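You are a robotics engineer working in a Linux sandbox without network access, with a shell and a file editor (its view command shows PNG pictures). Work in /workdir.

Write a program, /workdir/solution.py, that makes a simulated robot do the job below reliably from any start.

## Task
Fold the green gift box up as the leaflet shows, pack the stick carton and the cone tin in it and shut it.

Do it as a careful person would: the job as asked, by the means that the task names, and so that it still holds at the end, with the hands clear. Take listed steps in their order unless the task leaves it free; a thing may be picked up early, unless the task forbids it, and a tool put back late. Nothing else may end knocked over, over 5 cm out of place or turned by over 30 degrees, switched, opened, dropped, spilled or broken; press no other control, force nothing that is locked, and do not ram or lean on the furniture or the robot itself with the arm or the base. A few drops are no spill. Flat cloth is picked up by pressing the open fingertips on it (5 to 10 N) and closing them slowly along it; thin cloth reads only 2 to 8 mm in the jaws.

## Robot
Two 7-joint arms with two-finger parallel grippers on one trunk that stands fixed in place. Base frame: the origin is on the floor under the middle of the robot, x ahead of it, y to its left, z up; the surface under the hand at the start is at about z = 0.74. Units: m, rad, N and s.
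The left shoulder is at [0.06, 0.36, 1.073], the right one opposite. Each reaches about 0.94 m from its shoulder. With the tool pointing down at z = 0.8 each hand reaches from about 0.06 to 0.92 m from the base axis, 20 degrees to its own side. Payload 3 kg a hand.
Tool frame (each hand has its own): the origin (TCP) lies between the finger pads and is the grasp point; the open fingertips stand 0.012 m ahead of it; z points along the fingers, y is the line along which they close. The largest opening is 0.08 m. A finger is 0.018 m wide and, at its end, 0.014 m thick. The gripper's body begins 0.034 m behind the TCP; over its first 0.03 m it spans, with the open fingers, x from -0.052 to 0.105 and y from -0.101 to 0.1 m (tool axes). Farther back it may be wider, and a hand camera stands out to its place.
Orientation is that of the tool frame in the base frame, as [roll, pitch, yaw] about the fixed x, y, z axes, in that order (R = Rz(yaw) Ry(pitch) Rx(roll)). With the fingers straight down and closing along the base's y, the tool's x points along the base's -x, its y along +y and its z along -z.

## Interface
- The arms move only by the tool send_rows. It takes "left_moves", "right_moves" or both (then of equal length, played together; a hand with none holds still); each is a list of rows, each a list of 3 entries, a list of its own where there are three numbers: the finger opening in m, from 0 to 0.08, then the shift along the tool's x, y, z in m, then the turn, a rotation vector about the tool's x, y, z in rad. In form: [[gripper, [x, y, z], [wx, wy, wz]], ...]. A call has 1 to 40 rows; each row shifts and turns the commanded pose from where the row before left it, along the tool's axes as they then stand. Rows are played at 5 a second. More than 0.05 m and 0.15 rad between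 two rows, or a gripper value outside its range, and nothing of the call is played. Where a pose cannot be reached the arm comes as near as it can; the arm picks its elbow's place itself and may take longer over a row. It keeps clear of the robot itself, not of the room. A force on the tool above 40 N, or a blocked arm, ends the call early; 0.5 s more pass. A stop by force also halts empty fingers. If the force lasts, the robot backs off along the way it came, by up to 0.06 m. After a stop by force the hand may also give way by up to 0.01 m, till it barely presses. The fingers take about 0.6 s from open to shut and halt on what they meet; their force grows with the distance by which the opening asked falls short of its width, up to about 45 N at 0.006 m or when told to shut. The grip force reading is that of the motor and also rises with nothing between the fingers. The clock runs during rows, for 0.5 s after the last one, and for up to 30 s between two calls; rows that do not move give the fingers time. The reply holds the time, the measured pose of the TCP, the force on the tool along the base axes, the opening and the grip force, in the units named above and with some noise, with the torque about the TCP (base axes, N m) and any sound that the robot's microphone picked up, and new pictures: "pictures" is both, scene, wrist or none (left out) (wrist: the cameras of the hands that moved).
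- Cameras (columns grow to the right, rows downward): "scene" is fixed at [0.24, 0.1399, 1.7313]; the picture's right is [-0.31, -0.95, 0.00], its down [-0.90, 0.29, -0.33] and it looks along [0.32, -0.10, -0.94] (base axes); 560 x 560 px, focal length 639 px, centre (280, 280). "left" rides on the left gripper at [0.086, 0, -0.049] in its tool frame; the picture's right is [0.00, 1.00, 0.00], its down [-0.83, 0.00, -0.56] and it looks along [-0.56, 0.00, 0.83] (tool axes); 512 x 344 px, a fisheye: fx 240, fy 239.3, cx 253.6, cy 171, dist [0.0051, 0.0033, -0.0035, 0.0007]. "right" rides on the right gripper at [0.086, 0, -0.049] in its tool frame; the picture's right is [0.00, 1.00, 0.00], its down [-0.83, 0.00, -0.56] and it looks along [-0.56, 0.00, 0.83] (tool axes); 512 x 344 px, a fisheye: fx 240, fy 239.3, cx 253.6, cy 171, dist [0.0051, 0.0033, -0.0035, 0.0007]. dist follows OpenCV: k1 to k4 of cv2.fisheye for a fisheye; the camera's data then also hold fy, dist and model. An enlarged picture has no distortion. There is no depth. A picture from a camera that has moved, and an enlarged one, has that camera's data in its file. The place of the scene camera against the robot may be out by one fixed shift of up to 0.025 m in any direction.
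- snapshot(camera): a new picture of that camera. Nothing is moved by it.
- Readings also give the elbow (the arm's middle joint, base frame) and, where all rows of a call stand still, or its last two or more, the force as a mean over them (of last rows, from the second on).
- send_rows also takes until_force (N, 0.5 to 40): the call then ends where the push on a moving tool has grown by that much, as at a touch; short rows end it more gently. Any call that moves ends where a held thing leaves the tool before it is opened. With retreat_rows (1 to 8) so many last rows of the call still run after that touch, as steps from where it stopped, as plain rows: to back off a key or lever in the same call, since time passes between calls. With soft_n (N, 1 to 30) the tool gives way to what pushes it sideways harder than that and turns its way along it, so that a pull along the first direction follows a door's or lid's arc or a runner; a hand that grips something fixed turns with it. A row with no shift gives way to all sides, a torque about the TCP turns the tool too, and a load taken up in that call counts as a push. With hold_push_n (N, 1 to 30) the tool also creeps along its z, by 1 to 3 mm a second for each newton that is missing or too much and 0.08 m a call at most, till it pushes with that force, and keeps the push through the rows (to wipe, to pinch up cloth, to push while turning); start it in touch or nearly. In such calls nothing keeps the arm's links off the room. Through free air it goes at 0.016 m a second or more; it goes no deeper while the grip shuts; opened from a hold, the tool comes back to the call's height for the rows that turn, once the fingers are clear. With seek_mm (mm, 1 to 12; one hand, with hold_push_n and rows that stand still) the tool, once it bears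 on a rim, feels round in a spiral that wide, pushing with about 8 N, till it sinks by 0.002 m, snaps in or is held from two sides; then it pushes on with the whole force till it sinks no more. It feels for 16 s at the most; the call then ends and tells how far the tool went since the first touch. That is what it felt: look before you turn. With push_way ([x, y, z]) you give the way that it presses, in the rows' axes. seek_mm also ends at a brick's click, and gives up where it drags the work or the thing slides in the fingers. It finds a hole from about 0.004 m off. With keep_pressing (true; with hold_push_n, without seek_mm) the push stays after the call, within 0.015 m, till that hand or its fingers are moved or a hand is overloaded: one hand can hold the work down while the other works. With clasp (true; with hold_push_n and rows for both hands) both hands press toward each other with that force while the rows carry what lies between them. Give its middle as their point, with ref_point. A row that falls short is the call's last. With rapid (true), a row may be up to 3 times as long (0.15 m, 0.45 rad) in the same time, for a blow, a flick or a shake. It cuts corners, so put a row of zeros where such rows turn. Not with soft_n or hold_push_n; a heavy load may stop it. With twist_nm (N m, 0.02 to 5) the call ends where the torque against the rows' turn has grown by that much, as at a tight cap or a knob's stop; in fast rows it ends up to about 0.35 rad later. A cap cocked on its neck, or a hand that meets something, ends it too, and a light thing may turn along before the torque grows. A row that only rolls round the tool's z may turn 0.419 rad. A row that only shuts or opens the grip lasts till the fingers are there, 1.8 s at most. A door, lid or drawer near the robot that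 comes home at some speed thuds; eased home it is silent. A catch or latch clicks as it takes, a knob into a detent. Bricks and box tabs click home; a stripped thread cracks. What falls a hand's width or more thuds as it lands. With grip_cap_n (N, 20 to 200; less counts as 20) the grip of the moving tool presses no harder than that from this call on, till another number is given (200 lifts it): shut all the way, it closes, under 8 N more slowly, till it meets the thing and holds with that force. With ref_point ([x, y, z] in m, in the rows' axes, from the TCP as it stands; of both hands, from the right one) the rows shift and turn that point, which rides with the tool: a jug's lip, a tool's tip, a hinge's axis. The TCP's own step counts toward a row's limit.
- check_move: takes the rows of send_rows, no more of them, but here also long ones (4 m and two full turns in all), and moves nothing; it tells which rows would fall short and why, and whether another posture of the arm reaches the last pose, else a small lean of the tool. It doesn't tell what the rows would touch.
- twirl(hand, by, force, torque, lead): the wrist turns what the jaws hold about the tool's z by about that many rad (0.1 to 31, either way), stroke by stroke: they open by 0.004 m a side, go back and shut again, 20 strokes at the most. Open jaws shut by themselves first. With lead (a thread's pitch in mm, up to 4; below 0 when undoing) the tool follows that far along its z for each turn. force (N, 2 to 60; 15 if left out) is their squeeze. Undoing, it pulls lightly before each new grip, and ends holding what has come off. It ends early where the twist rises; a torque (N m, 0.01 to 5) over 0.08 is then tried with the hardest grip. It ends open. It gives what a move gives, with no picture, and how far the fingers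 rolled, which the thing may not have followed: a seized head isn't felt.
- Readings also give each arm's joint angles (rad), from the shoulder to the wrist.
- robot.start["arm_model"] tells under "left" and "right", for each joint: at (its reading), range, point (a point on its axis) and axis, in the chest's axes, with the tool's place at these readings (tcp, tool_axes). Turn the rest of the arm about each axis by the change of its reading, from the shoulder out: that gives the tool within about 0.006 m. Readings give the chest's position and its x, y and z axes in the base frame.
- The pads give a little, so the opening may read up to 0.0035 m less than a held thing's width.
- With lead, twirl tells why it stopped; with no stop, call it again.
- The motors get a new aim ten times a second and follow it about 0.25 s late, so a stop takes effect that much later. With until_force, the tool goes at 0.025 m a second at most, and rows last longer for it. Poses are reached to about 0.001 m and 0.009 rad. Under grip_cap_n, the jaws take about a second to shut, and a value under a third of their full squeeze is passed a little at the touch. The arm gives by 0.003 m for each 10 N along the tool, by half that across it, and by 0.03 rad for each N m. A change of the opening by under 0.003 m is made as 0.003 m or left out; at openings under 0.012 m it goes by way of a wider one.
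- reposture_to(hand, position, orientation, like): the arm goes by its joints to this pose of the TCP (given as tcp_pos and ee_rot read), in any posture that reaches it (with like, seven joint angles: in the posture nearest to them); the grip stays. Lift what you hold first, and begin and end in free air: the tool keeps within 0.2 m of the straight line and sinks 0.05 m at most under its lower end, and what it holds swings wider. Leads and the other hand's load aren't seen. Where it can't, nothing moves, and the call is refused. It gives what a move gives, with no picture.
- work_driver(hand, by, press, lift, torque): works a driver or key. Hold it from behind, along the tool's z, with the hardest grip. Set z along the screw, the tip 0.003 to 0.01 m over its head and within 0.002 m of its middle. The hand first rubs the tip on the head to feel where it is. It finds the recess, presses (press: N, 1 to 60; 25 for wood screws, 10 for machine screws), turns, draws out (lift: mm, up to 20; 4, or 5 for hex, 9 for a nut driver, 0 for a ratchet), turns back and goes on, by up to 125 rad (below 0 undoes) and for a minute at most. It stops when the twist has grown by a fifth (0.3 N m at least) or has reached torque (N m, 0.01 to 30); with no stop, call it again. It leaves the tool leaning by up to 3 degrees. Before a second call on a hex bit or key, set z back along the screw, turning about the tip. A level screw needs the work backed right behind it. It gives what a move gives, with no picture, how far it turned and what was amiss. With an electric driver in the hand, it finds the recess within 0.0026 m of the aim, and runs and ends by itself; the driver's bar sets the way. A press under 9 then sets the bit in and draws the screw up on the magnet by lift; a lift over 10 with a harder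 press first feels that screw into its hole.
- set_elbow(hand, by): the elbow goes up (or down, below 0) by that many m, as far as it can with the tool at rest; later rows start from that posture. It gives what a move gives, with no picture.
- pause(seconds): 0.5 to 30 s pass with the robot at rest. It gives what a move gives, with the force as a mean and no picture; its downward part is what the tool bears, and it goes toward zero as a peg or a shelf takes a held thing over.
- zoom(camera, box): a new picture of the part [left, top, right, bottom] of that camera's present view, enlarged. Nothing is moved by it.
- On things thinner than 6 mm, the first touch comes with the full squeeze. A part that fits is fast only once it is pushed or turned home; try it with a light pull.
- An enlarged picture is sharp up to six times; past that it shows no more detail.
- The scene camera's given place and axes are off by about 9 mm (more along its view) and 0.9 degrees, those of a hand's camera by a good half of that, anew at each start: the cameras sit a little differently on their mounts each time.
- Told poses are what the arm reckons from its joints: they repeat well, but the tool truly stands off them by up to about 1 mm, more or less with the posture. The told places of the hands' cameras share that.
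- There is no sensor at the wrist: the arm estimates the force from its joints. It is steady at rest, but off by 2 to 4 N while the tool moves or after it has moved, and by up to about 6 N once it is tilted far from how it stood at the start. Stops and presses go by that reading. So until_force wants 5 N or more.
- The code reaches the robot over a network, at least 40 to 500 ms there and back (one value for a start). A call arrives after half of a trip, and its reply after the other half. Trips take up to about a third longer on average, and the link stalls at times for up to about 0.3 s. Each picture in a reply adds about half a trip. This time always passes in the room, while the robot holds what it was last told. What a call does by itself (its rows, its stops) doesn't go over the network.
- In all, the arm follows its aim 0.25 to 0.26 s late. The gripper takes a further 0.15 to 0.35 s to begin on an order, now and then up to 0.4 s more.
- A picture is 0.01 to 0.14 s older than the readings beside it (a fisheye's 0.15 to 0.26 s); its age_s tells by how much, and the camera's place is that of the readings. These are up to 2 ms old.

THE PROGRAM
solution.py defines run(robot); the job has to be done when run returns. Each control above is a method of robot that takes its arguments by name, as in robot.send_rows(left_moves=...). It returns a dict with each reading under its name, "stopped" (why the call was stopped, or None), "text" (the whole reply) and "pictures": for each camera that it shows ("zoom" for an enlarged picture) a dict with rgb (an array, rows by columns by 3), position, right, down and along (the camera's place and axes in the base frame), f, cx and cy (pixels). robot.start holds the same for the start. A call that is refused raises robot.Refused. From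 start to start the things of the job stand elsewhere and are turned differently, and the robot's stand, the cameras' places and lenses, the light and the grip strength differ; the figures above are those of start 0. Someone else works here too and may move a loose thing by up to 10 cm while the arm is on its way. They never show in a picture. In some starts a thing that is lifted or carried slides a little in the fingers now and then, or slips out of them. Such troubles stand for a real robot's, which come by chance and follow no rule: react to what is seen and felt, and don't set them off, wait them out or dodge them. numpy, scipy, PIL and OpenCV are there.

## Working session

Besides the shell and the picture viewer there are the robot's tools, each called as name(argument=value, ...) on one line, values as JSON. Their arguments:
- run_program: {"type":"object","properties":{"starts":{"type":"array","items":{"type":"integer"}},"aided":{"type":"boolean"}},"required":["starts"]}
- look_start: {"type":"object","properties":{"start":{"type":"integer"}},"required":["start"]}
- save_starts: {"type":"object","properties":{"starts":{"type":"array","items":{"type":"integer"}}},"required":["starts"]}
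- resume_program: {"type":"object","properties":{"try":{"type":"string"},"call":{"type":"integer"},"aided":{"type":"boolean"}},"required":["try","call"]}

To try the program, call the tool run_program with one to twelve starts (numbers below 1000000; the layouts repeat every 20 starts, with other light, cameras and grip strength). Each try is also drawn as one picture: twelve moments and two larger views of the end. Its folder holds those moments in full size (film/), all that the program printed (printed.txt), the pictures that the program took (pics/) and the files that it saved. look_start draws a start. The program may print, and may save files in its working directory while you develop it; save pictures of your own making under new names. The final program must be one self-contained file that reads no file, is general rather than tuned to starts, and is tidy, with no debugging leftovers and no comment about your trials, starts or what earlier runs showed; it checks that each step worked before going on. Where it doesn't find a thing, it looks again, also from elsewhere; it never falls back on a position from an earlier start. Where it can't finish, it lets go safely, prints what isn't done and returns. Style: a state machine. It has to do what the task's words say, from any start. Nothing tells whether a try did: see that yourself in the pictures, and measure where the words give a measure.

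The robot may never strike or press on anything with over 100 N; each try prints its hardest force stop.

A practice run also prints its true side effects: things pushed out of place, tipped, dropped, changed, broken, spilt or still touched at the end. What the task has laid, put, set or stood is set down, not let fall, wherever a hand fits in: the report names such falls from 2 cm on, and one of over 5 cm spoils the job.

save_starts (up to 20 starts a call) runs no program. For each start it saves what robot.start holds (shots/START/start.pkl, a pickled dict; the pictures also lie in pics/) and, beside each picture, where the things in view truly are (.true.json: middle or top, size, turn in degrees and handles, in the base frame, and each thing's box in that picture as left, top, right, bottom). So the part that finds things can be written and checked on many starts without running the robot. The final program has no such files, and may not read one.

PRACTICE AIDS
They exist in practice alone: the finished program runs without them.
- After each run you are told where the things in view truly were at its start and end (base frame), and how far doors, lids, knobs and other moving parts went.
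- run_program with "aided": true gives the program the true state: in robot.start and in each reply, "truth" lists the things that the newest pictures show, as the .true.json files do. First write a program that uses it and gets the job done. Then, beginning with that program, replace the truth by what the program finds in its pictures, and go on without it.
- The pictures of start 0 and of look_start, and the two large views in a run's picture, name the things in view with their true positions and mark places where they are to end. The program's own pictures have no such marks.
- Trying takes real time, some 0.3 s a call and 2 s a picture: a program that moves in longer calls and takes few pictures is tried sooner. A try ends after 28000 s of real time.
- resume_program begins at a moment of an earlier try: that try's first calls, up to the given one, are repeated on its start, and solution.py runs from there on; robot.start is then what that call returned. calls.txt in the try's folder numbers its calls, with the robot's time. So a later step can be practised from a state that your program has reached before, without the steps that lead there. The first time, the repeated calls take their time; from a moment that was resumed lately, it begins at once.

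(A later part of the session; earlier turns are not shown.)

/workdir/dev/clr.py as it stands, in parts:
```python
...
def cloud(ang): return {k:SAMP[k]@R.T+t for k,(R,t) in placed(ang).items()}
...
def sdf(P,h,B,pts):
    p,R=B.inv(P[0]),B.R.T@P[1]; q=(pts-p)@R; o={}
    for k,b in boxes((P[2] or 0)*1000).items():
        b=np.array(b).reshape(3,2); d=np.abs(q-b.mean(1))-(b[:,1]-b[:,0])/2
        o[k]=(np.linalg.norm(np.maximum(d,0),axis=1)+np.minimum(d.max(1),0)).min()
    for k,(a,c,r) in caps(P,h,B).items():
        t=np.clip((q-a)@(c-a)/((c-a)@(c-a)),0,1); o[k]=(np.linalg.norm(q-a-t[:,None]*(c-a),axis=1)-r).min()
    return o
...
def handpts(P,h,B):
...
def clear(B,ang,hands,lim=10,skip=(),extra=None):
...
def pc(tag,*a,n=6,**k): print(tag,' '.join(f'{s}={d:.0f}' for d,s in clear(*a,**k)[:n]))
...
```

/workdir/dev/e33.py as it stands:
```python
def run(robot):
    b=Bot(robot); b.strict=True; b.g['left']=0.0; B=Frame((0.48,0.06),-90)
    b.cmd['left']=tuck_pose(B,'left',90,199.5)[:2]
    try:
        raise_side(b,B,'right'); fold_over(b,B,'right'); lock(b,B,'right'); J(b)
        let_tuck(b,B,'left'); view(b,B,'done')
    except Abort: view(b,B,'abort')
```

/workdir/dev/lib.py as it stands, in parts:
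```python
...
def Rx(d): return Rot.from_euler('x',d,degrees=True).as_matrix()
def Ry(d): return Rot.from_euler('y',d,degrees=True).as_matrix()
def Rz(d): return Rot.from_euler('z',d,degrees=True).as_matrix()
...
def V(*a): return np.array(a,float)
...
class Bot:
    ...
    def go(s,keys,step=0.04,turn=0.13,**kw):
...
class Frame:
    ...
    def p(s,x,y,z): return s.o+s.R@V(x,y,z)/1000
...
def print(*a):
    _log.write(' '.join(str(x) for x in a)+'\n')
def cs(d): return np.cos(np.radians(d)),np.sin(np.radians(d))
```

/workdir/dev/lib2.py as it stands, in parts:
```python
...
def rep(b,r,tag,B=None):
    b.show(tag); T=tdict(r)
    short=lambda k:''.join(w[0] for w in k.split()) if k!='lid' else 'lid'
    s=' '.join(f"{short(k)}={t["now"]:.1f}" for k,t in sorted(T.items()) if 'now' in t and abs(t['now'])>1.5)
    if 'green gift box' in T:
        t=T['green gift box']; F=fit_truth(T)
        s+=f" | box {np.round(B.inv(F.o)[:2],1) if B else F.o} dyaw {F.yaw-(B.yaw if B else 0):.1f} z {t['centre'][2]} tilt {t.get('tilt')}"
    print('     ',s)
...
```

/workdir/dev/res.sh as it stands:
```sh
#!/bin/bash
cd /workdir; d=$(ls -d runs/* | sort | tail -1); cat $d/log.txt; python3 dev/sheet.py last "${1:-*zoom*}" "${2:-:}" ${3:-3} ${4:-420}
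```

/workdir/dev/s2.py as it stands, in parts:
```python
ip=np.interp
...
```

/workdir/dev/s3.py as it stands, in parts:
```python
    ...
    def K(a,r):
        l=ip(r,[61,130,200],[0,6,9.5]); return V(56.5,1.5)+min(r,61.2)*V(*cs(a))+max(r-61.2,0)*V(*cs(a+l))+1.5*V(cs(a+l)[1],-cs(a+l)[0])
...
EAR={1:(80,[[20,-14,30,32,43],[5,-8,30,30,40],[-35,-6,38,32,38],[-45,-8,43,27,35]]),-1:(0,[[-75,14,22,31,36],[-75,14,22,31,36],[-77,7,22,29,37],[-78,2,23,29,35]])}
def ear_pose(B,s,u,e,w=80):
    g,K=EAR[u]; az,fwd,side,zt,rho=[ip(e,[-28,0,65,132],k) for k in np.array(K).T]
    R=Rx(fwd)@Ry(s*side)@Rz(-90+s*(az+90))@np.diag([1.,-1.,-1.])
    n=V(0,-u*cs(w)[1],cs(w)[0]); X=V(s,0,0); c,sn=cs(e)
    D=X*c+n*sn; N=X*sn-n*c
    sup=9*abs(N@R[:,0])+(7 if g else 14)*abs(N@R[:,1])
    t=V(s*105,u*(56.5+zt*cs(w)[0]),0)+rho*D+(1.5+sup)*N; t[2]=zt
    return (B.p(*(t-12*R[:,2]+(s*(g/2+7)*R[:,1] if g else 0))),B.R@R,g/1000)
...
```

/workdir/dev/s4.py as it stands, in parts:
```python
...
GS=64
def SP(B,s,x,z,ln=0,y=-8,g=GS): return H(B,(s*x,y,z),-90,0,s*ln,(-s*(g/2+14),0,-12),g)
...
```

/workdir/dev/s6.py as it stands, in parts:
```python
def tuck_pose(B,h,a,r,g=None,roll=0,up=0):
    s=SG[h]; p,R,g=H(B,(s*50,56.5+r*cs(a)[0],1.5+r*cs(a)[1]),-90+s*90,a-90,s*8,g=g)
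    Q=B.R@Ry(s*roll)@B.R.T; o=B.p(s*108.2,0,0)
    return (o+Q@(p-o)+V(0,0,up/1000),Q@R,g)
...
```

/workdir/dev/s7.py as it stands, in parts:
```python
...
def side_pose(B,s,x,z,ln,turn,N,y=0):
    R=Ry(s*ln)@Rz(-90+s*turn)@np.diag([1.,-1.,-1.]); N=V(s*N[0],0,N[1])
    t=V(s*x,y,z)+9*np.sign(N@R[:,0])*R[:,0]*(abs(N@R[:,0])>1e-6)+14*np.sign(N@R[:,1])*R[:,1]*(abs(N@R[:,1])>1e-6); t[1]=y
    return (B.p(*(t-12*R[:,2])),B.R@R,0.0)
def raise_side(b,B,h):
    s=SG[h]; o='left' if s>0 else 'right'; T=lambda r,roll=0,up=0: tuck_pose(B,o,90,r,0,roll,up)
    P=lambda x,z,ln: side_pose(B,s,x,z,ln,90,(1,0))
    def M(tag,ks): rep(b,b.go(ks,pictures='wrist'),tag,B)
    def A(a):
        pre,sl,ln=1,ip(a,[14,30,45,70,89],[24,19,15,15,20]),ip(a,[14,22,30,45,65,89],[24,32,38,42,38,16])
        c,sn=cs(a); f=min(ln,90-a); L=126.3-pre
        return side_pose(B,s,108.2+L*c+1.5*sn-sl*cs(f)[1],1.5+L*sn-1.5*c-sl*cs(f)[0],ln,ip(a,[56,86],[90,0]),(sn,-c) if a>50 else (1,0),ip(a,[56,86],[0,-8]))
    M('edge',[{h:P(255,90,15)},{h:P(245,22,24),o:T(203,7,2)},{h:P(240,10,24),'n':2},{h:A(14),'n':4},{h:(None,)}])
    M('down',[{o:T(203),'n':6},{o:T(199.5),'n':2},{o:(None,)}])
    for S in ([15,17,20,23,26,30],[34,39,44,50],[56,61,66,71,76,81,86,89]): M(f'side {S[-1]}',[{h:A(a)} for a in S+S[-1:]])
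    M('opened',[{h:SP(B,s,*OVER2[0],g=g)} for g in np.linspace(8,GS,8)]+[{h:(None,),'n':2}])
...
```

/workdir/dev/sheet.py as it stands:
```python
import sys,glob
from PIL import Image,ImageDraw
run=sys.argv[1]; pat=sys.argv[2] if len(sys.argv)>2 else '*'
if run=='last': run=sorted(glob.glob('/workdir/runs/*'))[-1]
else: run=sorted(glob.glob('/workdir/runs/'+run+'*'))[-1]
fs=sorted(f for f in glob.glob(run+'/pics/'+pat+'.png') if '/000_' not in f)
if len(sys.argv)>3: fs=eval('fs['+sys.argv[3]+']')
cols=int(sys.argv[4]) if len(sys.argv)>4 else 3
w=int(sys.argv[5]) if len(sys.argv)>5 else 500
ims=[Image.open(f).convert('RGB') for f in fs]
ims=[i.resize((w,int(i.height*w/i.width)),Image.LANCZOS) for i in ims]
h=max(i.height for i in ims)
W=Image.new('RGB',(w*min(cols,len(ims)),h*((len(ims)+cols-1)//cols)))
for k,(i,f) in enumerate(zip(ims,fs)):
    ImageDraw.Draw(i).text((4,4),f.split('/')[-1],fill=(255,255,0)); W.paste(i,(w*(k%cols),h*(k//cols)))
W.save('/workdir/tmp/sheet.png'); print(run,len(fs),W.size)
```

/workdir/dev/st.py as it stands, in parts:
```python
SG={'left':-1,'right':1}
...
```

resume_program(try="063_start3", call=143, aided=true)

```text
start 3: the program ran to its end; ended at 395 s after 11 calls; force stops 1, the hardest at 48 N; side effects: gift mailer flap is still touched; gift mailer right inner is still touched; picture: runs/067_start3/film.png
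truly, at the start (base frame, m): green gift box middle [0.414, 0.024, 0.741], turned -93.0 degrees; stick carton middle [0.451, 0.382, 0.749], turned -108.0 degrees; green gift box inside top [0.418, 0.023, 0.743], turned -93.0 degrees; cone tin middle [0.603, -0.231, 0.749], turned 101.0 degrees; green gift box right lid wing middle [0.581, -0.104, 0.741], turned to 0.0 degrees (shut 90.0, open 0.0); green gift box right back ear middle [0.493, -0.11, 0.741], turned to 0.0 degrees (shut 90.0, open 0.0); green gift box right outer wall middle [0.407, -0.115, 0.741], turned to 0.0 degrees (shut 90.0, open 0.0); green gift box right wall top middle [0.405, -0.149, 0.741], turned to 0.0 degrees (shut 90.0, open 0.0); green gift box lid middle [0.586, 0.015, 0.741], turned to -0.0 degrees (shut 90.0, open 0.0); green gift box back wall middle [0.501, 0.019, 0.741], turned to -0.0 degrees (shut 90.0, open 0.0); green gift box right inner wall middle [0.404, -0.182, 0.741], turned to 0.0 degrees (shut 90.0, open 0.0); green gift box tuck flap middle [0.668, 0.011, 0.741], turned to -0.0 degrees (shut 90.0, open 0.0); green gift box left lid wing middle [0.593, 0.134, 0.741], turned to 0.0 degrees (shut 90.0, open 0.0); green gift box left back ear middle [0.506, 0.149, 0.741], turned to 0.0 degrees (shut 90.0, open 0.0); leaflet middle [0.818, -0.014, 0.873], turned -94.0 degrees; green gift box left inner wall middle [0.424, 0.23, 0.741], turned to 0.0 degrees (shut 90.0, open 0.0)
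truly, at the end (base frame, m): green gift box middle [0.478, 0.059, 0.742], turned -90.0 degrees; stick carton middle [0.699, 0.421, 0.749], turned 179.0 degrees; green gift box inside top [0.482, 0.059, 0.743], turned -90.0 degrees; cone tin middle [0.603, -0.231, 0.749], turned 101.0 degrees; green gift box right inner wall middle [0.478, -0.027, 0.796], turned to 55.7 degrees (shut 90.0, open 0.0); green gift box right wall top middle [0.478, -0.059, 0.804], turned to 63.4 degrees (shut 90.0, open 0.0); green gift box right outer wall middle [0.478, -0.055, 0.772], turned to 78.6 degrees (shut 90.0, open 0.0); green gift box right front ear middle [0.447, -0.047, 0.77], turned to 88.9 degrees (shut 90.0, open 0.0); green gift box right back ear middle [0.51, -0.047, 0.771], turned to 88.5 degrees (shut 90.0, open 0.0); green gift box tuck flap middle [0.537, 0.059, 0.939], turned to 1.3 degrees (shut 90.0, open 0.0); green gift box right lid wing middle [0.537, -0.061, 0.858], turned to 0.1 degrees (shut 90.0, open 0.0); green gift box lid middle [0.537, 0.059, 0.857], turned to 0.2 degrees (shut 90.0, open 0.0); green gift box front wall middle [0.422, 0.059, 0.772], turned to 91.1 degrees (shut 90.0, open 0.0); green gift box left lid wing middle [0.536, 0.178, 0.858], turned to -0.1 degrees (shut 90.0, open 0.0); green gift box back wall middle [0.535, 0.059, 0.772], turned to 88.8 degrees (shut 90.0, open 0.0); green gift box left wall top middle [0.478, 0.164, 0.803], turned to 88.1 degrees (shut 90.0, open 0.0)
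truly, parts that move: green gift box right lid wing turns from 90 (shut) to 0 (open) degrees: 0 at the start, 0 to 0.1 on the way, 0.1 at the end; green gift box right back ear turns from 90 (shut) to 0 (open) degrees: 0 at the start, 0 to 88.5 on the way, 88.5 at the end; green gift box right outer wall turns from 90 (shut) to 0 (open) degrees: 0 at the start, 0 to 78.9 on the way, 78.6 at the end; green gift box right wall top turns from 90 (shut) to 0 (open) degrees: 0 at the start, 0 to 93.9 on the way, 63.4 at the end; green gift box lid turns from 90 (shut) to 0 (open) degrees: -0 at the start, -0 to 6.3 on the way, 0.2 at the end; green gift box back wall turns from 90 (shut) to 0 (open) degrees: -0 at the start, -0 to 89.3 on the way, 88.8 at the end; green gift box right inner wall turns from 90 (shut) to 0 (open) degrees: 0 at the start, 0 to 58.6 on the way, 55.7 at the end; green gift box tuck flap turns from 90 (shut) to 0 (open) degrees: -0 at the start, -0.8 to 1.3 on the way, 1.3 at the end
```

```bash
cd /workdir/dev; ./res.sh '*right' : 5 280 | sed 's/ l: e=.* r: e=/ r: e=/'; tail -2 ../runs/067*/calls.txt
```

```text
[edge] t=370.3 r: e=[ 1.3 -0.3 -0.2] a=0.4 F=[0.3 1.6 0.5] w=0.0 ey=-0.31
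      bw=89.2 low=89.5 lwt=88.3 rbe=71.1 rfe=75.6 | box [-1.4  1.4] dyaw 0.3 z 0.755 tilt 7
[down] t=373.4 r: e=[ 1.1 -0.6 -0.1] a=0.3 F=[ 0.1 -0.8 -0.2] w=0.0 ey=-0.31
      bw=89.3 low=89.5 lwt=88.3 rbe=71.1 rfe=75.6 riw=5.8 row=10.3 rwt=6.4 | box [0.3 1.1] dyaw 0.0 z 0.742 tilt 0
[side 30] t=375.8 r: e=[ 0.7 -0.5  0. ] a=0.3 F=[ 0.5  0.9 -1.5] w=0.0 ey=-0.33
      bw=87.9 low=89.5 lwt=88.3 lid=3.2 rbe=71.8 rfe=75.6 riw=13.2 row=15.7 rwt=14.8 | box [0.7 1.1] dyaw -0.0 z 0.742 tilt 0
[side 50] t=377.9 r: e=[ 0.7 -0.7 -0.6] a=0.4 F=[1.3 0.4 0.1] w=0.0 ey=-0.33
      bw=84.9 low=89.5 lwt=88.3 lid=6.3 rbe=74.2 rfe=76.9 riw=13.3 row=27.9 rwt=32.8 | box [ 0.7 -1.9] dyaw -0.0 z 0.741 tilt 0
[side 89] t=383.1 r: e=[ 0.7 -0.4 -0. ] a=0.4 F=[0.7 0.5 1.6] w=0.0 ey=-0.28
      bw=88.0 fw=87.2 lwt=88.2 lid=1.8 rbe=87.1 rfe=86.8 riw=10.1 row=67.9 rwt=36.3 | box [ 1.  -1.7] dyaw -0.1 z 0.741 tilt 0
[opened] t=386.1 r: e=[ 0.8 -0.9  0.3] a=0.2 F=[1.3 1.1 3.1] w=64.0 ey=-0.28
      bw=88.1 fw=87.5 lwt=88.2 rbe=86.8 rfe=86.5 riw=10.3 row=64.6 rwt=49.4 | box [ 1.  -1.7] dyaw -0.1 z 0.741 tilt 0
[over (80, 64, 0)] t=389.4 r: e=[ 1.4 -1.1  0.2] a=0.5 F=[ 0.6 -1.7  4.8] w=63.6 ey=-0.24
      bw=88.3 fw=87.5 lwt=88.2 rbe=87.7 rfe=87.6 riw=11.9 row=71.9 rwt=93.9 | box [ 1.  -1.7] dyaw -0.1 z 0.741 tilt 0
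[over (80, 58, 0)] t=391.0 r: e=[ 1.6 -0.6  5.1] a=0.9 F=[-4.7 -2.7 14.2] w=63.6 ey=-0.24
      bw=88.3 fw=87.6 lwt=88.2 rbe=88.2 rfe=88.4 riw=16.9 row=72.3 rwt=90.5 | box [ 1.  -1.7] dyaw -0.1 z 0.741 tilt 0
NOTE stopped in row 9 (right hand): the force on the tool passed its limit at 48 N (the readings are from after the stop); the commanded pose is now the measured one
[ABORT] t=393.7 r: e=[0. 0. 0.] a=0.0 F=[1.1 1.2 0.7] w=64.0 ey=-0.23
[abort] t=393.7 r: e=[0. 0. 0.] a=0.0 F=[1.1 1.2 0.7] w=64.0 ey=-0.23
      bw=88.8 fw=91.1 lwt=88.1 rbe=88.5 rfe=88.9 riw=55.9 row=78.7 rwt=63.3 | box [ 1.  -2.3] dyaw 0.1 z 0.742 tilt 0
/workdir/runs/067_start3 9 (1400, 376)
153 394.3 s snapshot
154 394.8 s zoom
```

View /workdir/tmp/leaf.png

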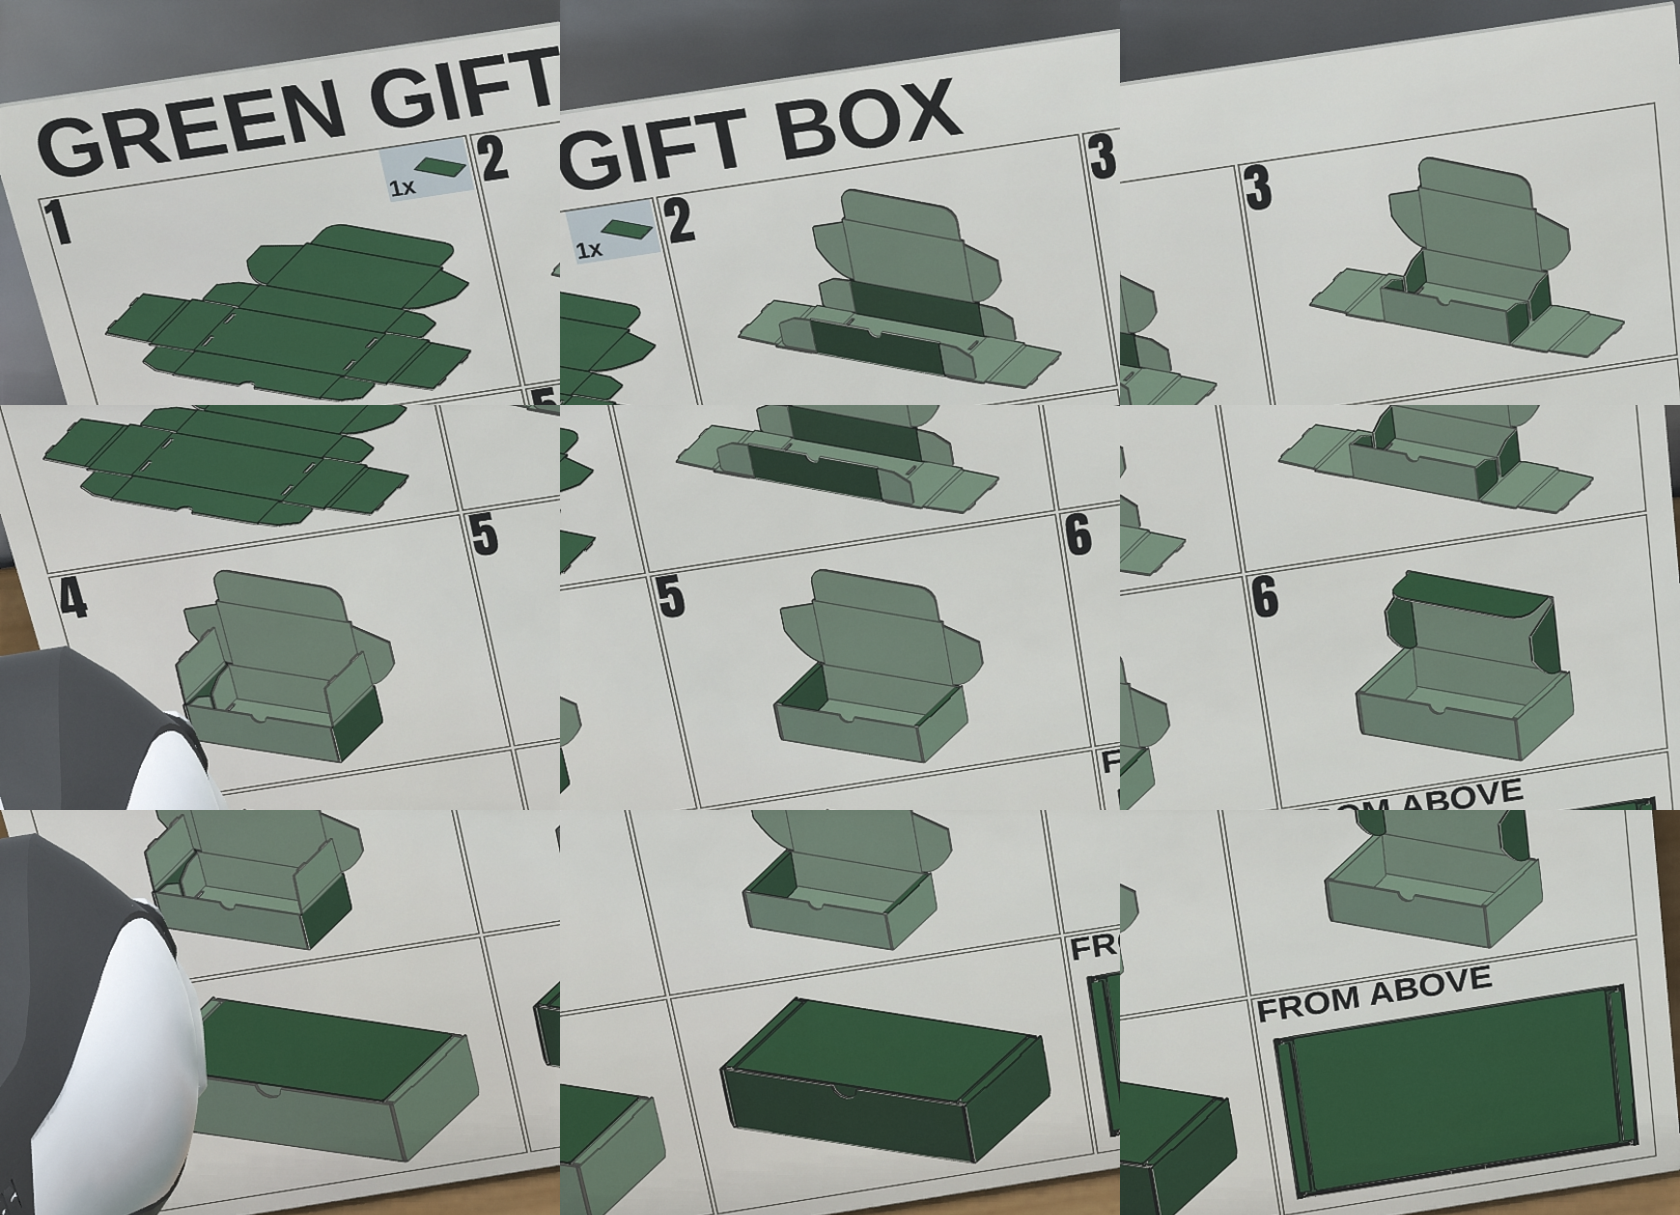

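```bash
cd /workdir/dev; cat ../runs/056*/log.txt ../runs/057*/log.txt | cut -c1-200 | grep -A1 -E 'ear|hold' | grep -v '^--' | sed 's/ l: e=.*//' | head -60; cat e25.py e26.py; cat clr.py | head -70
```

```text
[ear 1 40] t=199.3
      bw=89 fw=99 lbe=-9 lfe=-12 rbe=34 rfe=-20 | box [-0.2 -1.2] dyaw -0.5 z 0.742 tilt 1
[ear 1 134] t=203.1
      bw=78 fw=98 lbe=-9 lfe=-12 rbe=126 rfe=-12 | box [-1.  -0.2] dyaw 0.0 z 0.741 tilt 0
[ear -1 40] t=216.7
      bw=78 fw=88 lbe=-9 lfe=-12 rbe=71 rfe=24 | box [-2.4  2.6] dyaw 1.4 z 0.742 tilt 0
[ear -1 134] t=220.9
      bw=78 fw=88 lbe=-9 lfe=-12 rbe=71 rfe=134 | box [-2.   1.4] dyaw 0.8 z 0.742 tilt 0
[ears] t=226.9
      bw=78 fw=88 lbe=-9 lfe=-12 rbe=71 rfe=76 | box [-1.4  0.6] dyaw 0.3 z 0.742 tilt 0
[hold] t=250.2
   J l el [0.09 0.36 1.4 ] [ 0.1 -0.2 -0.   2.6 -0.   0.7 -1. ] r el [ 0.23 -0.23  1.32] [ 0.5  0.5  0.3  2.4  1.1  0.1 -1.9]
[ear 1 40] t=256.6
      bw=90 fw=89 lbe=27 lfe=-12 rbe=71 rfe=76 | box [-1.4 -0.8] dyaw 0.5 z 0.742 tilt 1
[ear 1 134] t=260.4
      bw=77 fw=88 lbe=131 lfe=-12 rbe=71 rfe=76 | box [0.4 1.8] dyaw -0.5 z 0.742 tilt 0
[ear -1 40] t=271.9
      bw=77 fw=88 lbe=74 lfe=24 rbe=71 rfe=76 | box [1.6 3.6] dyaw -1.8 z 0.741 tilt 0
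[ear -1 134] t=275.3
      bw=77 fw=88 lbe=74 lfe=132 rbe=71 rfe=76 | box [0.2 0.6] dyaw 0.2 z 0.741 tilt 0
[ears] t=281.1
      bw=77 fw=88 lbe=74 lfe=75 rbe=71 rfe=76 | box [-0.2  0.2] dyaw 0.0 z 0.742 tilt 0
def run(robot):
    b=Bot(robot); b.strict=True; b.g['left']=0.0; B=Frame((0.3796,-0.0133),-91.35); b.cmd['left']=hold_pose(B,'left',25)[:2]
    try:
        G=Frame((0.48,0.06),-90); drag(b,B,G,'left','right',H(G,(260,110,130),0,-6,20,g=80)); B=G; rep(b,b.snap('right'),'dragged',B); J(b)
        tilt(b,B,'left',98); rep(b,b.snap('right'),'tilt',B)
        ear(b,B,'right',1,88); J(b)
        tilt(b,B,'left',88); rep(b,b.snap('right'),'tilt',B)
        ear(b,B,'right',-1,88); J(b); rep(b,b.snap('right'),'ears',B)
        unhold(b); b.go({'left':H(B,(-230,-70,130),-180,0,-15,g=80)})
        b.go([{'left':H(B,(-260,110,130),-180,-6,-20,g=80),'right':H(B,(190,-70,130),0,0,15,g=40)},{'right':hold_pose(B,'right',110,40)}]); J(b)
        hold(b,B,'right'); view(b,B,'swapped',half=0.2)
    except Abort: view(b,B,'abort')
def run(robot):
    b=Bot(robot); b.strict=True; b.g['left']=0.0; b.g['right']=0.0; B=Frame((0.48,0.06),-90); b.cmd['left']=hold_pose(B,'left',25)[:2]
    b.held=('left',hold_pose(B,'left',29),hold_pose(B,'left',110))
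    try:
        home(b,B,'right'); swap(b,B,'right')
        b.go({'left':H(B,(-260,110,130),-180,-6,-20,g=80)})
        ear(b,B,'left',1,80); J(b)
        ear(b,B,'left',-1,88); J(b); rep(b,b.snap('left'),'ears',B)
        home(b,B,'left')
    except Abort: view(b,B,'abort')
import numpy as np, os, sys
os.chdir('/workdir/tmp')
for f in ('lib.py','lib2.py','model.py','st.py','s2.py'): exec(open('/workdir/dev/'+f).read())
import builtins; print=builtins.print
def _samples(P,step=3.):
    P=np.array(P,float); out=[]
    for a,c in zip(P,np.roll(P,-1,0)):
        n=max(1,int(np.linalg.norm(c-a)/step)); out+=[a+(c-a)*i/n for i in range(n)]
    lo,hi=P.min(0),P.max(0); C=P.astype(np.float32)
    out+=[V(x,y) for x in np.arange(lo[0],hi[0],5) for y in np.arange(lo[1],hi[1],5) if cv2.pointPolygonTest(C,(float(x),float(y)),False)>0]
    return np.c_[np.array(out),np.full(len(out),1.5)]
SAMP={k:_samples(v[3]) for k,v in PANELS.items()}
def cloud(ang): return {k:SAMP[k]@R.T+t for k,(R,t) in placed(ang).items()}
def boxes(w):
    h=w/2; o={'body':(-19.5,19.5,-101,101,-110,-34),'nub':(-52,-28,-16,16,-85,-43),'cam':(76,106,-14,14,-80,-46),'grip':(-24,24,-88,88,-158,-110)}
    for s,n in ((1,'+'),(-1,'-')):
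        a=sorted((s*h,s*(h+14))); o['tip'+n]=(-9,9,a[0],a[1],-6,12)
        a=sorted((s*(h+8),s*(h+19))); o['mid'+n]=(-10,10,a[0],a[1],-20,-6)
        a=sorted((s*(h+5),s*(h+24))); o['up'+n]=(-10.5,10.5,a[0],a[1],-34,-20)
    return o
def caps(P,h,B):
    p,R=B.inv(P[0]),B.R.T@P[1]; sh=R.T@(B.inv(V(0.06,-0.36*SG[h],1.073))-p); d=V(sh[0],sh[1],0); d/=np.linalg.norm(d)
    j=V(0,0,-207)+88*d
    return {'stalk':(V(22,0,-92),V(80,0,-68),7),'wrist':(V(0,0,-150),V(0,0,-250),47),'j6':(j,j+V(0,0,-5),62)}
def sdf(P,h,B,pts):
    p,R=B.inv(P[0]),B.R.T@P[1]; q=(pts-p)@R; o={}
    for k,b in boxes((P[2] or 0)*1000).items():
        b=np.array(b).reshape(3,2); d=np.abs(q-b.mean(1))-(b[:,1]-b[:,0])/2
        o[k]=(np.linalg.norm(np.maximum(d,0),axis=1)+np.minimum(d.max(1),0)).min()
    for k,(a,c,r) in caps(P,h,B).items():
        t=np.clip((q-a)@(c-a)/((c-a)@(c-a)),0,1); o[k]=(np.linalg.norm(q-a-t[:,None]*(c-a),axis=1)-r).min()
    return o
_sph=np.random.default_rng(0).normal(size=(150,3)); _sph/=np.linalg.norm(_sph,axis=1)[:,None]
_hp={}
def handpts(P,h,B):
    p,R=B.inv(P[0]),B.R.T@P[1]; w=round((P[2] or 0)*1000)
    if w not in _hp:
        o={}
        for k,b in boxes(w).items():
            g=[np.linspace(b[2*i],b[2*i+1],max(2,int((b[2*i+1]-b[2*i])/7)+1)) for i in range(3)]
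            G=np.stack(np.meshgrid(*g),-1).reshape(-1,3); m=np.zeros(len(G),bool)
            for i in range(3): m|=(G[:,i]==b[2*i])|(G[:,i]==b[2*i+1])
            o[k]=G[m]
        _hp[w]=o
    o=dict(_hp[w])
    for k,(a,c,r) in caps(P,h,B).items(): o[k]=np.concatenate([a+(c-a)*t+r*_sph for t in (0,.5,1)])
    return {k:v@R.T+p for k,v in o.items()}
def clear(B,ang,hands,lim=10,skip=(),extra=None):
    C=cloud(ang); out=[]
    if extra: C.update(extra)
    for h,P in hands.items():
        for k,pts in C.items():
            for part,d in sdf(P,h,B,pts).items():
                d-=1.5
                if d<lim and not any((k==a or a=='*') and part.startswith(c) for a,c in skip): out.append((d,f'{h[0]}.{part}/{k}'))
        for part,pts in handpts(P,h,B).items():
            if pts[:,2].min()<lim and part[:3] not in('tip',): out.append((pts[:,2].min(),f'{h[0]}.{part}/table'))
    if len(hands)==2:
        for k,pts in handpts(hands['left'],'left',B).items():
            for part,d in sdf(hands['right'],'right',B,pts).items():
                if d<lim+(25 if k in('wrist','j6') and part in('wrist','j6') else 0): out.append((d,f'l.{k}/r.{part}'))
    return sorted(out)
def pc(tag,*a,n=6,**k): print(tag,' '.join(f'{s}={d:.0f}' for d,s in clear(*a,**k)[:n]))
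def draw(B,ang,hands,S=1.1,size=460):
    ims=[]
    for A in (np.array([[1,0,0],[0,-1,0]]),np.array([[1,0,0],[0,0,-1]]),np.array([[0,1,0],[0,0,-1]])):
        im=np.full((size*3//4,size,3),255,np.uint8); c=V(size/2,size*0.4 if A[1,1] else size*0.72)
        for h,P in hands.items():
            for k,pts in handpts(P,h,B).items():
                cv2.polylines(im,[cv2.convexHull((pts@A.T*S+c).astype(np.int32))],True,(200,0,0) if h=='left' else (0,0,220),1)
```

```bash
cd /workdir/dev; cat > c6.py <<'E'
exec(open('/workdir/dev/clr.py').read())
for f in ('s3.py','s4.py'): exec(open('/workdir/dev/'+f).read())
B=Frame((0.48,0.06),-90)
def pose(u,e,k,w):
    g=EAR[u][0]; EAR[u]=(g,[list(k)]*4); return ear_pose(B,1,u,e,w)
from scipy.optimize import minimize
for u,k0,w in ((1,[-45,-8,43,27,35],80),(-1,[-78,2,23,29,35],88)):
    for e in (132,144,156):
        ang={'bw':80 if u<0 else w,'fw':88,'rbe':e if u>0 else 86,'rfe':-12 if u>0 else e,'lbe':-10,'lfe':-10}
        ek='rbe' if u>0 else 'rfe'
        def f(k):
            c=clear(B,ang,{'right':pose(u,e,k,w)},lim=8,skip=[(ek,'tip')])
            return sum((8-d)**2*(0.3 if s.endswith(ek) else 1) for d,s in c)+0.004*np.sum((k[:3]-np.array(k0[:3]))**2)+0.05*(k[3]-27)**2+0.05*(k[4]-38)**2
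        pc(f'u={u} e={e} old',B,ang,{'right':pose(u,e,k0,w)},skip=[(ek,'tip')])
        r=minimize(f,np.array(k0,float),method='Powell',options=dict(maxfev=250,xtol=0.5))
        pc(f'   new {np.round(r.x)}',B,ang,{'right':pose(u,e,r.x,w)},skip=[(ek,'tip')])
E
time python3 c6.py
```

```text
u=1 e=132 old r.mid-/rbe=7 r.cam/rfe=8 r.body/rlw=10
   new [-48.  -9.  44.  27.  38.] r.mid-/rbe=8 r.cam/rfe=8
u=1 e=144 old r.mid-/rbe=4 r.body/rlw=5 r.cam/rfe=5 r.body/bw=8 r.body/rbe=8 r.up-/rbe=9
   new [-58.  -5.  43.  31.  38.] r.mid-/rbe=6 r.cam/rfe=8 r.body/rlw=8 r.nub/lid=8 r.nub/rlw=9
u=1 e=156 old r.body/rlw=-1 r.body/bw=1 r.body/rbe=1 r.mid-/rbe=2 r.up-/rbe=3 r.cam/rfe=4
   new [-49.  -6.  49.  32.  27.] r.mid-/rbe=3 r.body/rlw=4 r.cam/rfe=4 r.mid-/bw=5 r.nub/lid=7 r.nub/rlw=7
u=-1 e=132 old r.mid+/rfe=1 r.up+/rfe=6
   new [-86. -12.  32.  30.  38.] r.mid+/rfe=7 r.nub/rbe=8 r.body/riw=8
u=-1 e=144 old r.mid+/rfe=1 r.up+/rfe=6
   new [-75.  -8.  32.  28.  35.] r.mid+/rfe=5 r.nub/rbe=8 r.body/riw=8
u=-1 e=156 old r.mid+/rfe=-0 r.up+/rfe=5
   new [-80.  -6.  29.  28.  35.] r.mid+/rfe=3 r.nub/rbe=8 r.up+/rfe=9
real	0m14.926s
user	0m14.884s
sys	0m0.084s
```

```bash
cd /workdir/dev; python3 - <<'E'
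s=open('s7.py').read()
a=s.index('def raise_side')
s=s[:a]+'''OVER3=[(109.7,96,15),(98,95.5,13),(88,90,10),(79.5,81,6),(73.5,71,2),(71,64.5,0),(70,60,0),(68,55,0),(62,48,0),(58,40,0),(58,24,0)]
def raise_side(b,B,h):
    s=SG[h]; o='left' if s>0 else 'right'; T=lambda r,roll=0,up=0: tuck_pose(B,o,90,r,0,roll,up)
    P=lambda x,z,ln: side_pose(B,s,x,z,ln,90,(1,0))
    def M(tag,ks): rep(b,b.go(ks,pictures='wrist'),tag,B)
    def A(a,roll=0):
        pre,sl,ln=ip(a,[0,14],[0,1.2]),ip(a,[0,24,45,89],[36,35,32,30]),ip(a,[0,24,40,65,89],[30,35,44,38,16])
        hx,hz=216.4*V(*cs(roll)); a+=roll; c,sn=cs(a); f=min(ln,90-a); L=126.3-pre
        return side_pose(B,s,hx-108.2+L*c+1.5*sn-sl*cs(f)[1],hz+1.5+L*sn-1.5*c-sl*cs(f)[0],ln,ip(a,[56,86],[90,0]),(sn,-c) if a>50 else (1,0),ip(a,[56,86],[0,-8]))
    M('edge',[{h:P(260,100,20)},{h:P(250,30,30),o:T(203,8.5,1)},{h:P(230,18,30),'n':2},{h:A(0,8.5),'n':3},{h:(None,)}])
    M('down',[{h:A(24*t,8.5*(1-t)),o:T(203,8.5*(1-t),1-t)} for t in np.linspace(0.1,1,10)]+[{o:T(199.5),'n':2},{o:(None,)}])
    for S in ([27,30,34,39,44,50],[56,61,66,71,76,81,86,89]): M(f'side {S[-1]}',[{h:A(a)} for a in S+S[-1:]])
    M('opened',[{h:SP(B,s,*OVER3[0],g=g)} for g in np.linspace(8,GS,8)]+[{h:(None,),'n':2}])
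def fold_over(b,B,h):
    s=SG[h]; P=lambda x,z,ln=0: SP(B,s,x,z,ln)
    def M(tag,ks): rep(b,b.go(ks,pictures='wrist'),tag,B)
    for S in (OVER3[1:3],OVER3[3:6],OVER3[6:8],OVER3[8:]):
        M(f'over {S[-1]}',[{h:P(*k),'step':0.006} for k in S+S[-1:]])
'''
open('s7.py','w').write(s)
E
./mk.sh st.py s2.py s3.py s4.py s5.py s6.py s7.py e33.py
```

```text
(no output)
```

resume_program(try="063_start3", call=143, aided=true)

```text
start 3: the program ran to its end; ended at 411 s after 18 calls; force stops 0; side effects: none; picture: runs/068_start3/film.png
truly, at the start (base frame, m): green gift box middle [0.414, 0.024, 0.741], turned -93.0 degrees; stick carton middle [0.451, 0.382, 0.749], turned -108.0 degrees; green gift box inside top [0.418, 0.023, 0.743], turned -93.0 degrees; cone tin middle [0.603, -0.231, 0.749], turned 101.0 degrees; green gift box right lid wing middle [0.581, -0.104, 0.741], turned to 0.0 degrees (shut 90.0, open 0.0); green gift box right back ear middle [0.493, -0.11, 0.741], turned to 0.0 degrees (shut 90.0, open 0.0); green gift box right outer wall middle [0.407, -0.115, 0.741], turned to 0.0 degrees (shut 90.0, open 0.0); green gift box right wall top middle [0.405, -0.149, 0.741], turned to 0.0 degrees (shut 90.0, open 0.0); green gift box lid middle [0.586, 0.015, 0.741], turned to -0.0 degrees (shut 90.0, open 0.0); green gift box back wall middle [0.501, 0.019, 0.741], turned to -0.0 degrees (shut 90.0, open 0.0); green gift box right inner wall middle [0.404, -0.182, 0.741], turned to 0.0 degrees (shut 90.0, open 0.0); green gift box tuck flap middle [0.668, 0.011, 0.741], turned to -0.0 degrees (shut 90.0, open 0.0); green gift box left lid wing middle [0.593, 0.134, 0.741], turned to 0.0 degrees (shut 90.0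, open 0.0); green gift box left back ear middle [0.506, 0.149, 0.741], turned to 0.0 degrees (shut 90.0, open 0.0); leaflet middle [0.818, -0.014, 0.873], turned -94.0 degrees; green gift box left inner wall middle [0.424, 0.23, 0.741], turned to 0.0 degrees (shut 90.0, open 0.0)
truly, at the end (base frame, m): green gift box middle [0.479, 0.059, 0.741], turned -90.0 degrees; stick carton middle [0.699, 0.421, 0.749], turned 179.0 degrees; green gift box inside top [0.483, 0.059, 0.743], turned -90.0 degrees; cone tin middle [0.603, -0.231, 0.749], turned 101.0 degrees; green gift box right wall top middle [0.479, -0.046, 0.803], turned to 89.3 degrees (shut 90.0, open 0.0); green gift box right lid wing middle [0.536, -0.061, 0.858], turned to 0.1 degrees (shut 90.0, open 0.0); green gift box right inner wall middle [0.479, -0.043, 0.773], turned to 90.1 degrees (shut 90.0, open 0.0); green gift box right outer wall middle [0.479, -0.05, 0.772], turned to 89.5 degrees (shut 90.0, open 0.0); green gift box right front ear middle [0.447, -0.046, 0.771], turned to 89.5 degrees (shut 90.0, open 0.0); green gift box right back ear middle [0.511, -0.046, 0.771], turned to 89.5 degrees (shut 90.0, open 0.0); green gift box tuck flap middle [0.537, 0.059, 0.939], turned to 0.5 degrees (shut 90.0, open 0.0); green gift box lid middle [0.536, 0.059, 0.857], turned to 0.4 degrees (shut 90.0, open 0.0); green gift box front wall middle [0.422, 0.059, 0.772], turned to 89.2 degrees (shut 90.0, open 0.0); green gift box back wall middle [0.536, 0.059, 0.772], turned to 89.3 degrees (shut 90.0, open 0.0); green gift box left lid wing middle [0.537, 0.178, 0.858], turned to -0.1 degrees (shut 90.0, open 0.0); green gift box left wall top middle [0.479, 0.164, 0.803], turned to 87.8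 degrees (shut 90.0, open 0.0)
truly, parts that move: green gift box right lid wing turns from 90 (shut) to 0 (open) degrees: 0 at the start, 0 to 0.1 on the way, 0.1 at the end; green gift box right back ear turns from 90 (shut) to 0 (open) degrees: 0 at the start, 0 to 90 on the way, 89.5 at the end; green gift box right outer wall turns from 90 (shut) to 0 (open) degrees: 0 at the start, 0 to 90.4 on the way, 89.5 at the end; green gift box right wall top turns from 90 (shut) to 0 (open) degrees: 0 at the start, 0 to 99.1 on the way, 89.3 at the end; green gift box lid turns from 90 (shut) to 0 (open) degrees: -0 at the start, -0.1 to 3.2 on the way, 0.4 at the end; green gift box back wall turns from 90 (shut) to 0 (open) degrees: -0 at the start, -0 to 89.3 on the way, 89.3 at the end; green gift box right inner wall turns from 90 (shut) to 0 (open) degrees: 0 at the start, 0 to 108.8 on the way, 90.1 at the end; green gift box tuck flap turns from 90 (shut) to 0 (open) degrees: -0 at the start, -0.1 to 1.5 on the way, 0.5 at the end
```

```bash
cd /workdir/dev; ./res.sh '*right' : 5 280 | sed 's/ l: e=.* r: e=/ r: e=/'; tail -2 ../runs/068*/calls.txt
```

```text
[edge] t=369.9 r: e=[ 0.8 -0.4 -0.6] a=0.2 F=[ 0.6  0.6 -0.2] w=0.0 ey=-0.30
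      bw=89.2 low=89.5 lwt=88.3 rbe=71.1 rfe=75.6 row=2.3 | box [-2.3  0.1] dyaw -0.0 z 0.757 tilt 8
[down] t=373.8 r: e=[ 0.3 -0.2 -0.2] a=0.5 F=[ 1.4  0.2 -0.2] w=0.0 ey=-0.31
      bw=88.7 low=89.5 lwt=88.3 rbe=71.4 rfe=75.6 riw=11.8 row=12.7 rwt=12.9 | box [ 0.3 -0.1] dyaw 0.0 z 0.742 tilt 0
[side 50] t=376.4 r: e=[ 0.3 -0.3 -0.3] a=0.5 F=[ 0.   0.9 -0.6] w=0.0 ey=-0.31
      bw=86.8 fw=86.8 lwt=87.9 lid=3.2 rbe=82.9 rfe=82.9 riw=5.8 row=45.2 rwt=8.9 | box [ 1.  -3.7] dyaw -0.1 z 0.742 tilt 0
[side 89] t=381.6 r: e=[ 0.5  0.1 -0.4] a=0.6 F=[-0.1  0.3 -0.3] w=0.0 ey=-0.26
      bw=88.8 fw=87.6 lwt=87.9 lid=1.7 rbe=89.1 rfe=89.1 riw=3.9 row=85.9 rwt=6.5 | box [ 1.2 -3.3] dyaw 0.1 z 0.743 tilt 1
[opened] t=384.7 r: e=[ 0.5 -0.3  0. ] a=0.1 F=[0.7 1.3 0.7] w=63.6 ey=-0.27
      bw=88.8 fw=87.7 lwt=87.9 rbe=89.3 rfe=89.2 riw=3.5 row=87.3 rwt=6.4 | box [ 1.2 -3.3] dyaw 0.1 z 0.742 tilt 0
[over (88, 90, 10)] t=386.7 r: e=[ 0.7 -0.7 -0.7] a=0.3 F=[ 0.8 -2.5  0.4] w=63.2 ey=-0.25
      bw=88.8 fw=87.7 lwt=87.9 rbe=90.0 rfe=90.0 riw=12.4 row=90.4 rwt=28.6 | box [ 1.2 -3.3] dyaw 0.1 z 0.741 tilt 0
[over (71, 64.5, 0)] t=389.0 r: e=[ 0.9 -0.1  0.5] a=0.5 F=[ 0.4 -0.6  3.3] w=63.2 ey=-0.22
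      bw=88.8 fw=87.7 lwt=87.9 rbe=90.0 rfe=90.0 riw=9.6 row=90.4 rwt=81.8 | box [ 1.  -3.3] dyaw 0.1 z 0.741 tilt 0
[over (68, 55, 0)] t=390.6 r: e=[1.2 0.1 0.8] a=0.5 F=[-1.9 -0.7  2.8] w=63.6 ey=-0.22
      bw=88.8 fw=87.7 lwt=87.9 rbe=90.0 rfe=90.0 riw=11.4 row=90.4 rwt=99.1 | box [ 1.  -3.3] dyaw 0.1 z 0.741 tilt 0
[over (58, 24, 0)] t=393.2 r: e=[ 0.8 -0.2  0. ] a=0.6 F=[0.1 2.3 0.7] w=64.0 ey=-0.20
      bw=88.8 fw=87.8 lwt=87.9 rbe=89.7 rfe=89.8 riw=44.3 row=90.2 rwt=99.1 | box [ 1.2 -3.3] dyaw 0.1 z 0.741 tilt 0
[20] t=395.5 r: e=[1.3 0.  0.4] a=0.3 F=[0.  1.8 0.5] w=22.2 ey=-0.20
      bw=88.9 fw=87.8 lwt=87.9 rbe=89.4 rfe=89.4 riw=66.2 row=89.1 rwt=95.4 | box [ 2.5 -2.7] dyaw 0.4 z 0.742 tilt 0
[shut] t=397.5 r: e=[ 1.4 -2.4  1.9] a=0.4 F=[-3.9 -4.1  5.2] w=9.0 ey=-0.20
      bw=88.9 fw=87.3 lwt=87.9 rbe=89.8 rfe=89.9 riw=108.8 row=90.3 rwt=71.3 | box [ 1.  -1.4] dyaw -0.2 z 0.741 tilt 0
[loose] t=399.6 r: e=[ 1.1 -0.4 -0.1] a=0.2 F=[ 0.2  0.9 -0.5] w=13.3 ey=-0.20
      bw=88.9 fw=87.4 lwt=87.9 rbe=89.5 rfe=89.5 riw=100.4 row=89.6 rwt=78.8 | box [ 1.  -1.3] dyaw 0.1 z 0.742 tilt 0
NOTE heard: click, click
[palm] t=402.0 r: e=[1.  0.5 4.7] a=0.6 F=[-4.5 -1.4 10.8] w=13.3 ey=-0.20
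      bw=89.0 fw=89.0 lwt=87.9 rbe=90.0 rfe=90.0 riw=97.8 row=90.4 rwt=81.5 | box [ 1.  -1.3] dyaw 0.1 z 0.741 tilt 0
[palm2] t=404.1 r: e=[1.2 0.7 7.7] a=0.7 F=[-6.6 -1.4 20.5] w=13.7 ey=-0.20
      bw=89.2 fw=89.1 lwt=87.9 rbe=89.8 rfe=89.8 riw=90.5 row=90.3 rwt=89.2 | box [ 1.  -1.3] dyaw 0.1 z 0.741 tilt 0
[open] t=406.3 r: e=[ 1.3 -0.5 -0.9] a=0.2 F=[-0.5  1.6  0.4] w=49.5 ey=-0.23
      bw=89.3 fw=89.2 lwt=87.8 rbe=89.5 rfe=89.5 riw=90.1 row=89.5 rwt=89.3 | box [ 1.  -1.3] dyaw 0.1 z 0.742 tilt 0
   J l el [0.17 0.32 1.38] [ 0.1  0.1  0.4  2.3  0.1  0.7 -1.2] r el [ 0.18 -0.23  1.35] [ 0.9  0.3 -0.3  2.3  0.2  0.5  0.5]
[done] t=409.6 r: e=[ 1.4 -0.4 -1.3] a=0.1 F=[-0.6  1.3  0.1] w=49.5 ey=-0.23
      bw=89.3 fw=89.2 lwt=87.8 rbe=89.5 rfe=89.5 riw=90.1 row=89.5 rwt=89.3 | box [ 1.  -1.3] dyaw 0.1 z 0.741 tilt 0
/workdir/runs/068_start3 16 (1400, 752)
160 409.9 s snapshot
161 410.5 s zoom
```

```bash
cd /workdir/dev; cat > c7.py <<'E'
exec(open('/workdir/dev/clr.py').read())
for f in ('s3.py','s4.py'): exec(open('/workdir/dev/'+f).read())
B=Frame((0.48,0.06),-90)
from scipy.optimize import minimize
ang={'bw':89.3,'fw':89.3,'lid':0.5}
for n in 'lr': ang.update({n+'be':90,n+'fe':90,n+'ow':90,n+'wt':90,n+'iw':90})
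C=cloud(ang); pts=np.concatenate([C[k] for k in ('fw','bw','lid','tf','liw','lwt','llw','riw')])
def pose(k,g=43):
    x,y,z,fwd,side,yaw=k; R=Rz(yaw)@Rx(fwd)@Ry(side)@Rz(180)@np.diag([1.,-1.,-1.])
    return (B.p(*(V(x,y,z)-12*R[:,2])),B.R@R,g/1000),R
def carton(k,grip=60,top=9):
    _,R=pose(k); c=V(*k[:3])+R@V(-grip,0,9-top)
    return c,np.array([c+R@V(a*75,b*18,d*9) for a in(-1,1) for b in(-1,1) for d in(-1,1)])
for gap in (3,0,-6,-12):
    def f(k,v=False):
        P,_=pose(k); c,K=carton(k)
        d=sdf(P,'left',B,pts[(pts[:,1]<50)|(pts[:,2]<62)]); dl=sdf(P,'left',B,pts[(pts[:,1]>50)&(pts[:,2]>62)])
        pen=sum(max(0,3.5-x)**2 for x in d.values())+sum(max(0,gap+1.5-x)**2 for x in dl.values()) if gap>=0 else sum(max(0,3.5-x)**2 for x in d.values())+max(0,max(p[:,1].max() for p in handpts(P,'left',B).values())-55.5+gap)**2
        pen+=(np.maximum(0,4-K[:,2])**2).sum()+(np.maximum(0,np.abs(K[:,0])-88)**2).sum()+(np.maximum(0,np.abs(K[:,1])-51)**2).sum()
        if v: print(gap,np.round(k,1),'centre',np.round(c,1),'fall %.1f'%(c[2]-12),'low',K[:,2].min().round(1),'pen %.1f'%pen,'far',K[:4].mean(0).round())
        return c[2]+3*pen+0.01*(k[5]-10)**2
    r=minimize(f,V(-62,8,55,38,15,10),method='Nelder-Mead',options=dict(maxfev=700,initial_simplex=V(-62,8,55,38,15,10)+np.r_[np.zeros((1,6)),5*np.eye(6)])); f(r.x,True)
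E
time python3 c7.py
```

```text
3 [-67.    5.1  66.9  38.   25.3 -13.9] centre [-10.5   7.4  46.7] fall 34.7 low 4.0 pen 0.1 far [60. 10. 21.]
0 [-58.7   1.4  67.8  39.4  22.1  -0.9] centre [-2.9 14.9 50.3] fall 38.3 low 10.6 pen 0.0 far [67. 32. 28.]
-6 [-54.5   0.7  65.7  36.2  24.1  -0.8] centre [ 0.5 14.4 46. ] fall 34.0 low 4.0 pen 0.0 far [69. 32. 21.]
-12 [-50.1   0.9  60.4  31.8  20.3   0. ] centre [ 6.1 11.9 42.7] fall 30.7 low 4.0 pen 0.1 far [76. 26. 21.]
real	0m11.341s
user	0m11.265s
sys	0m0.092s
```

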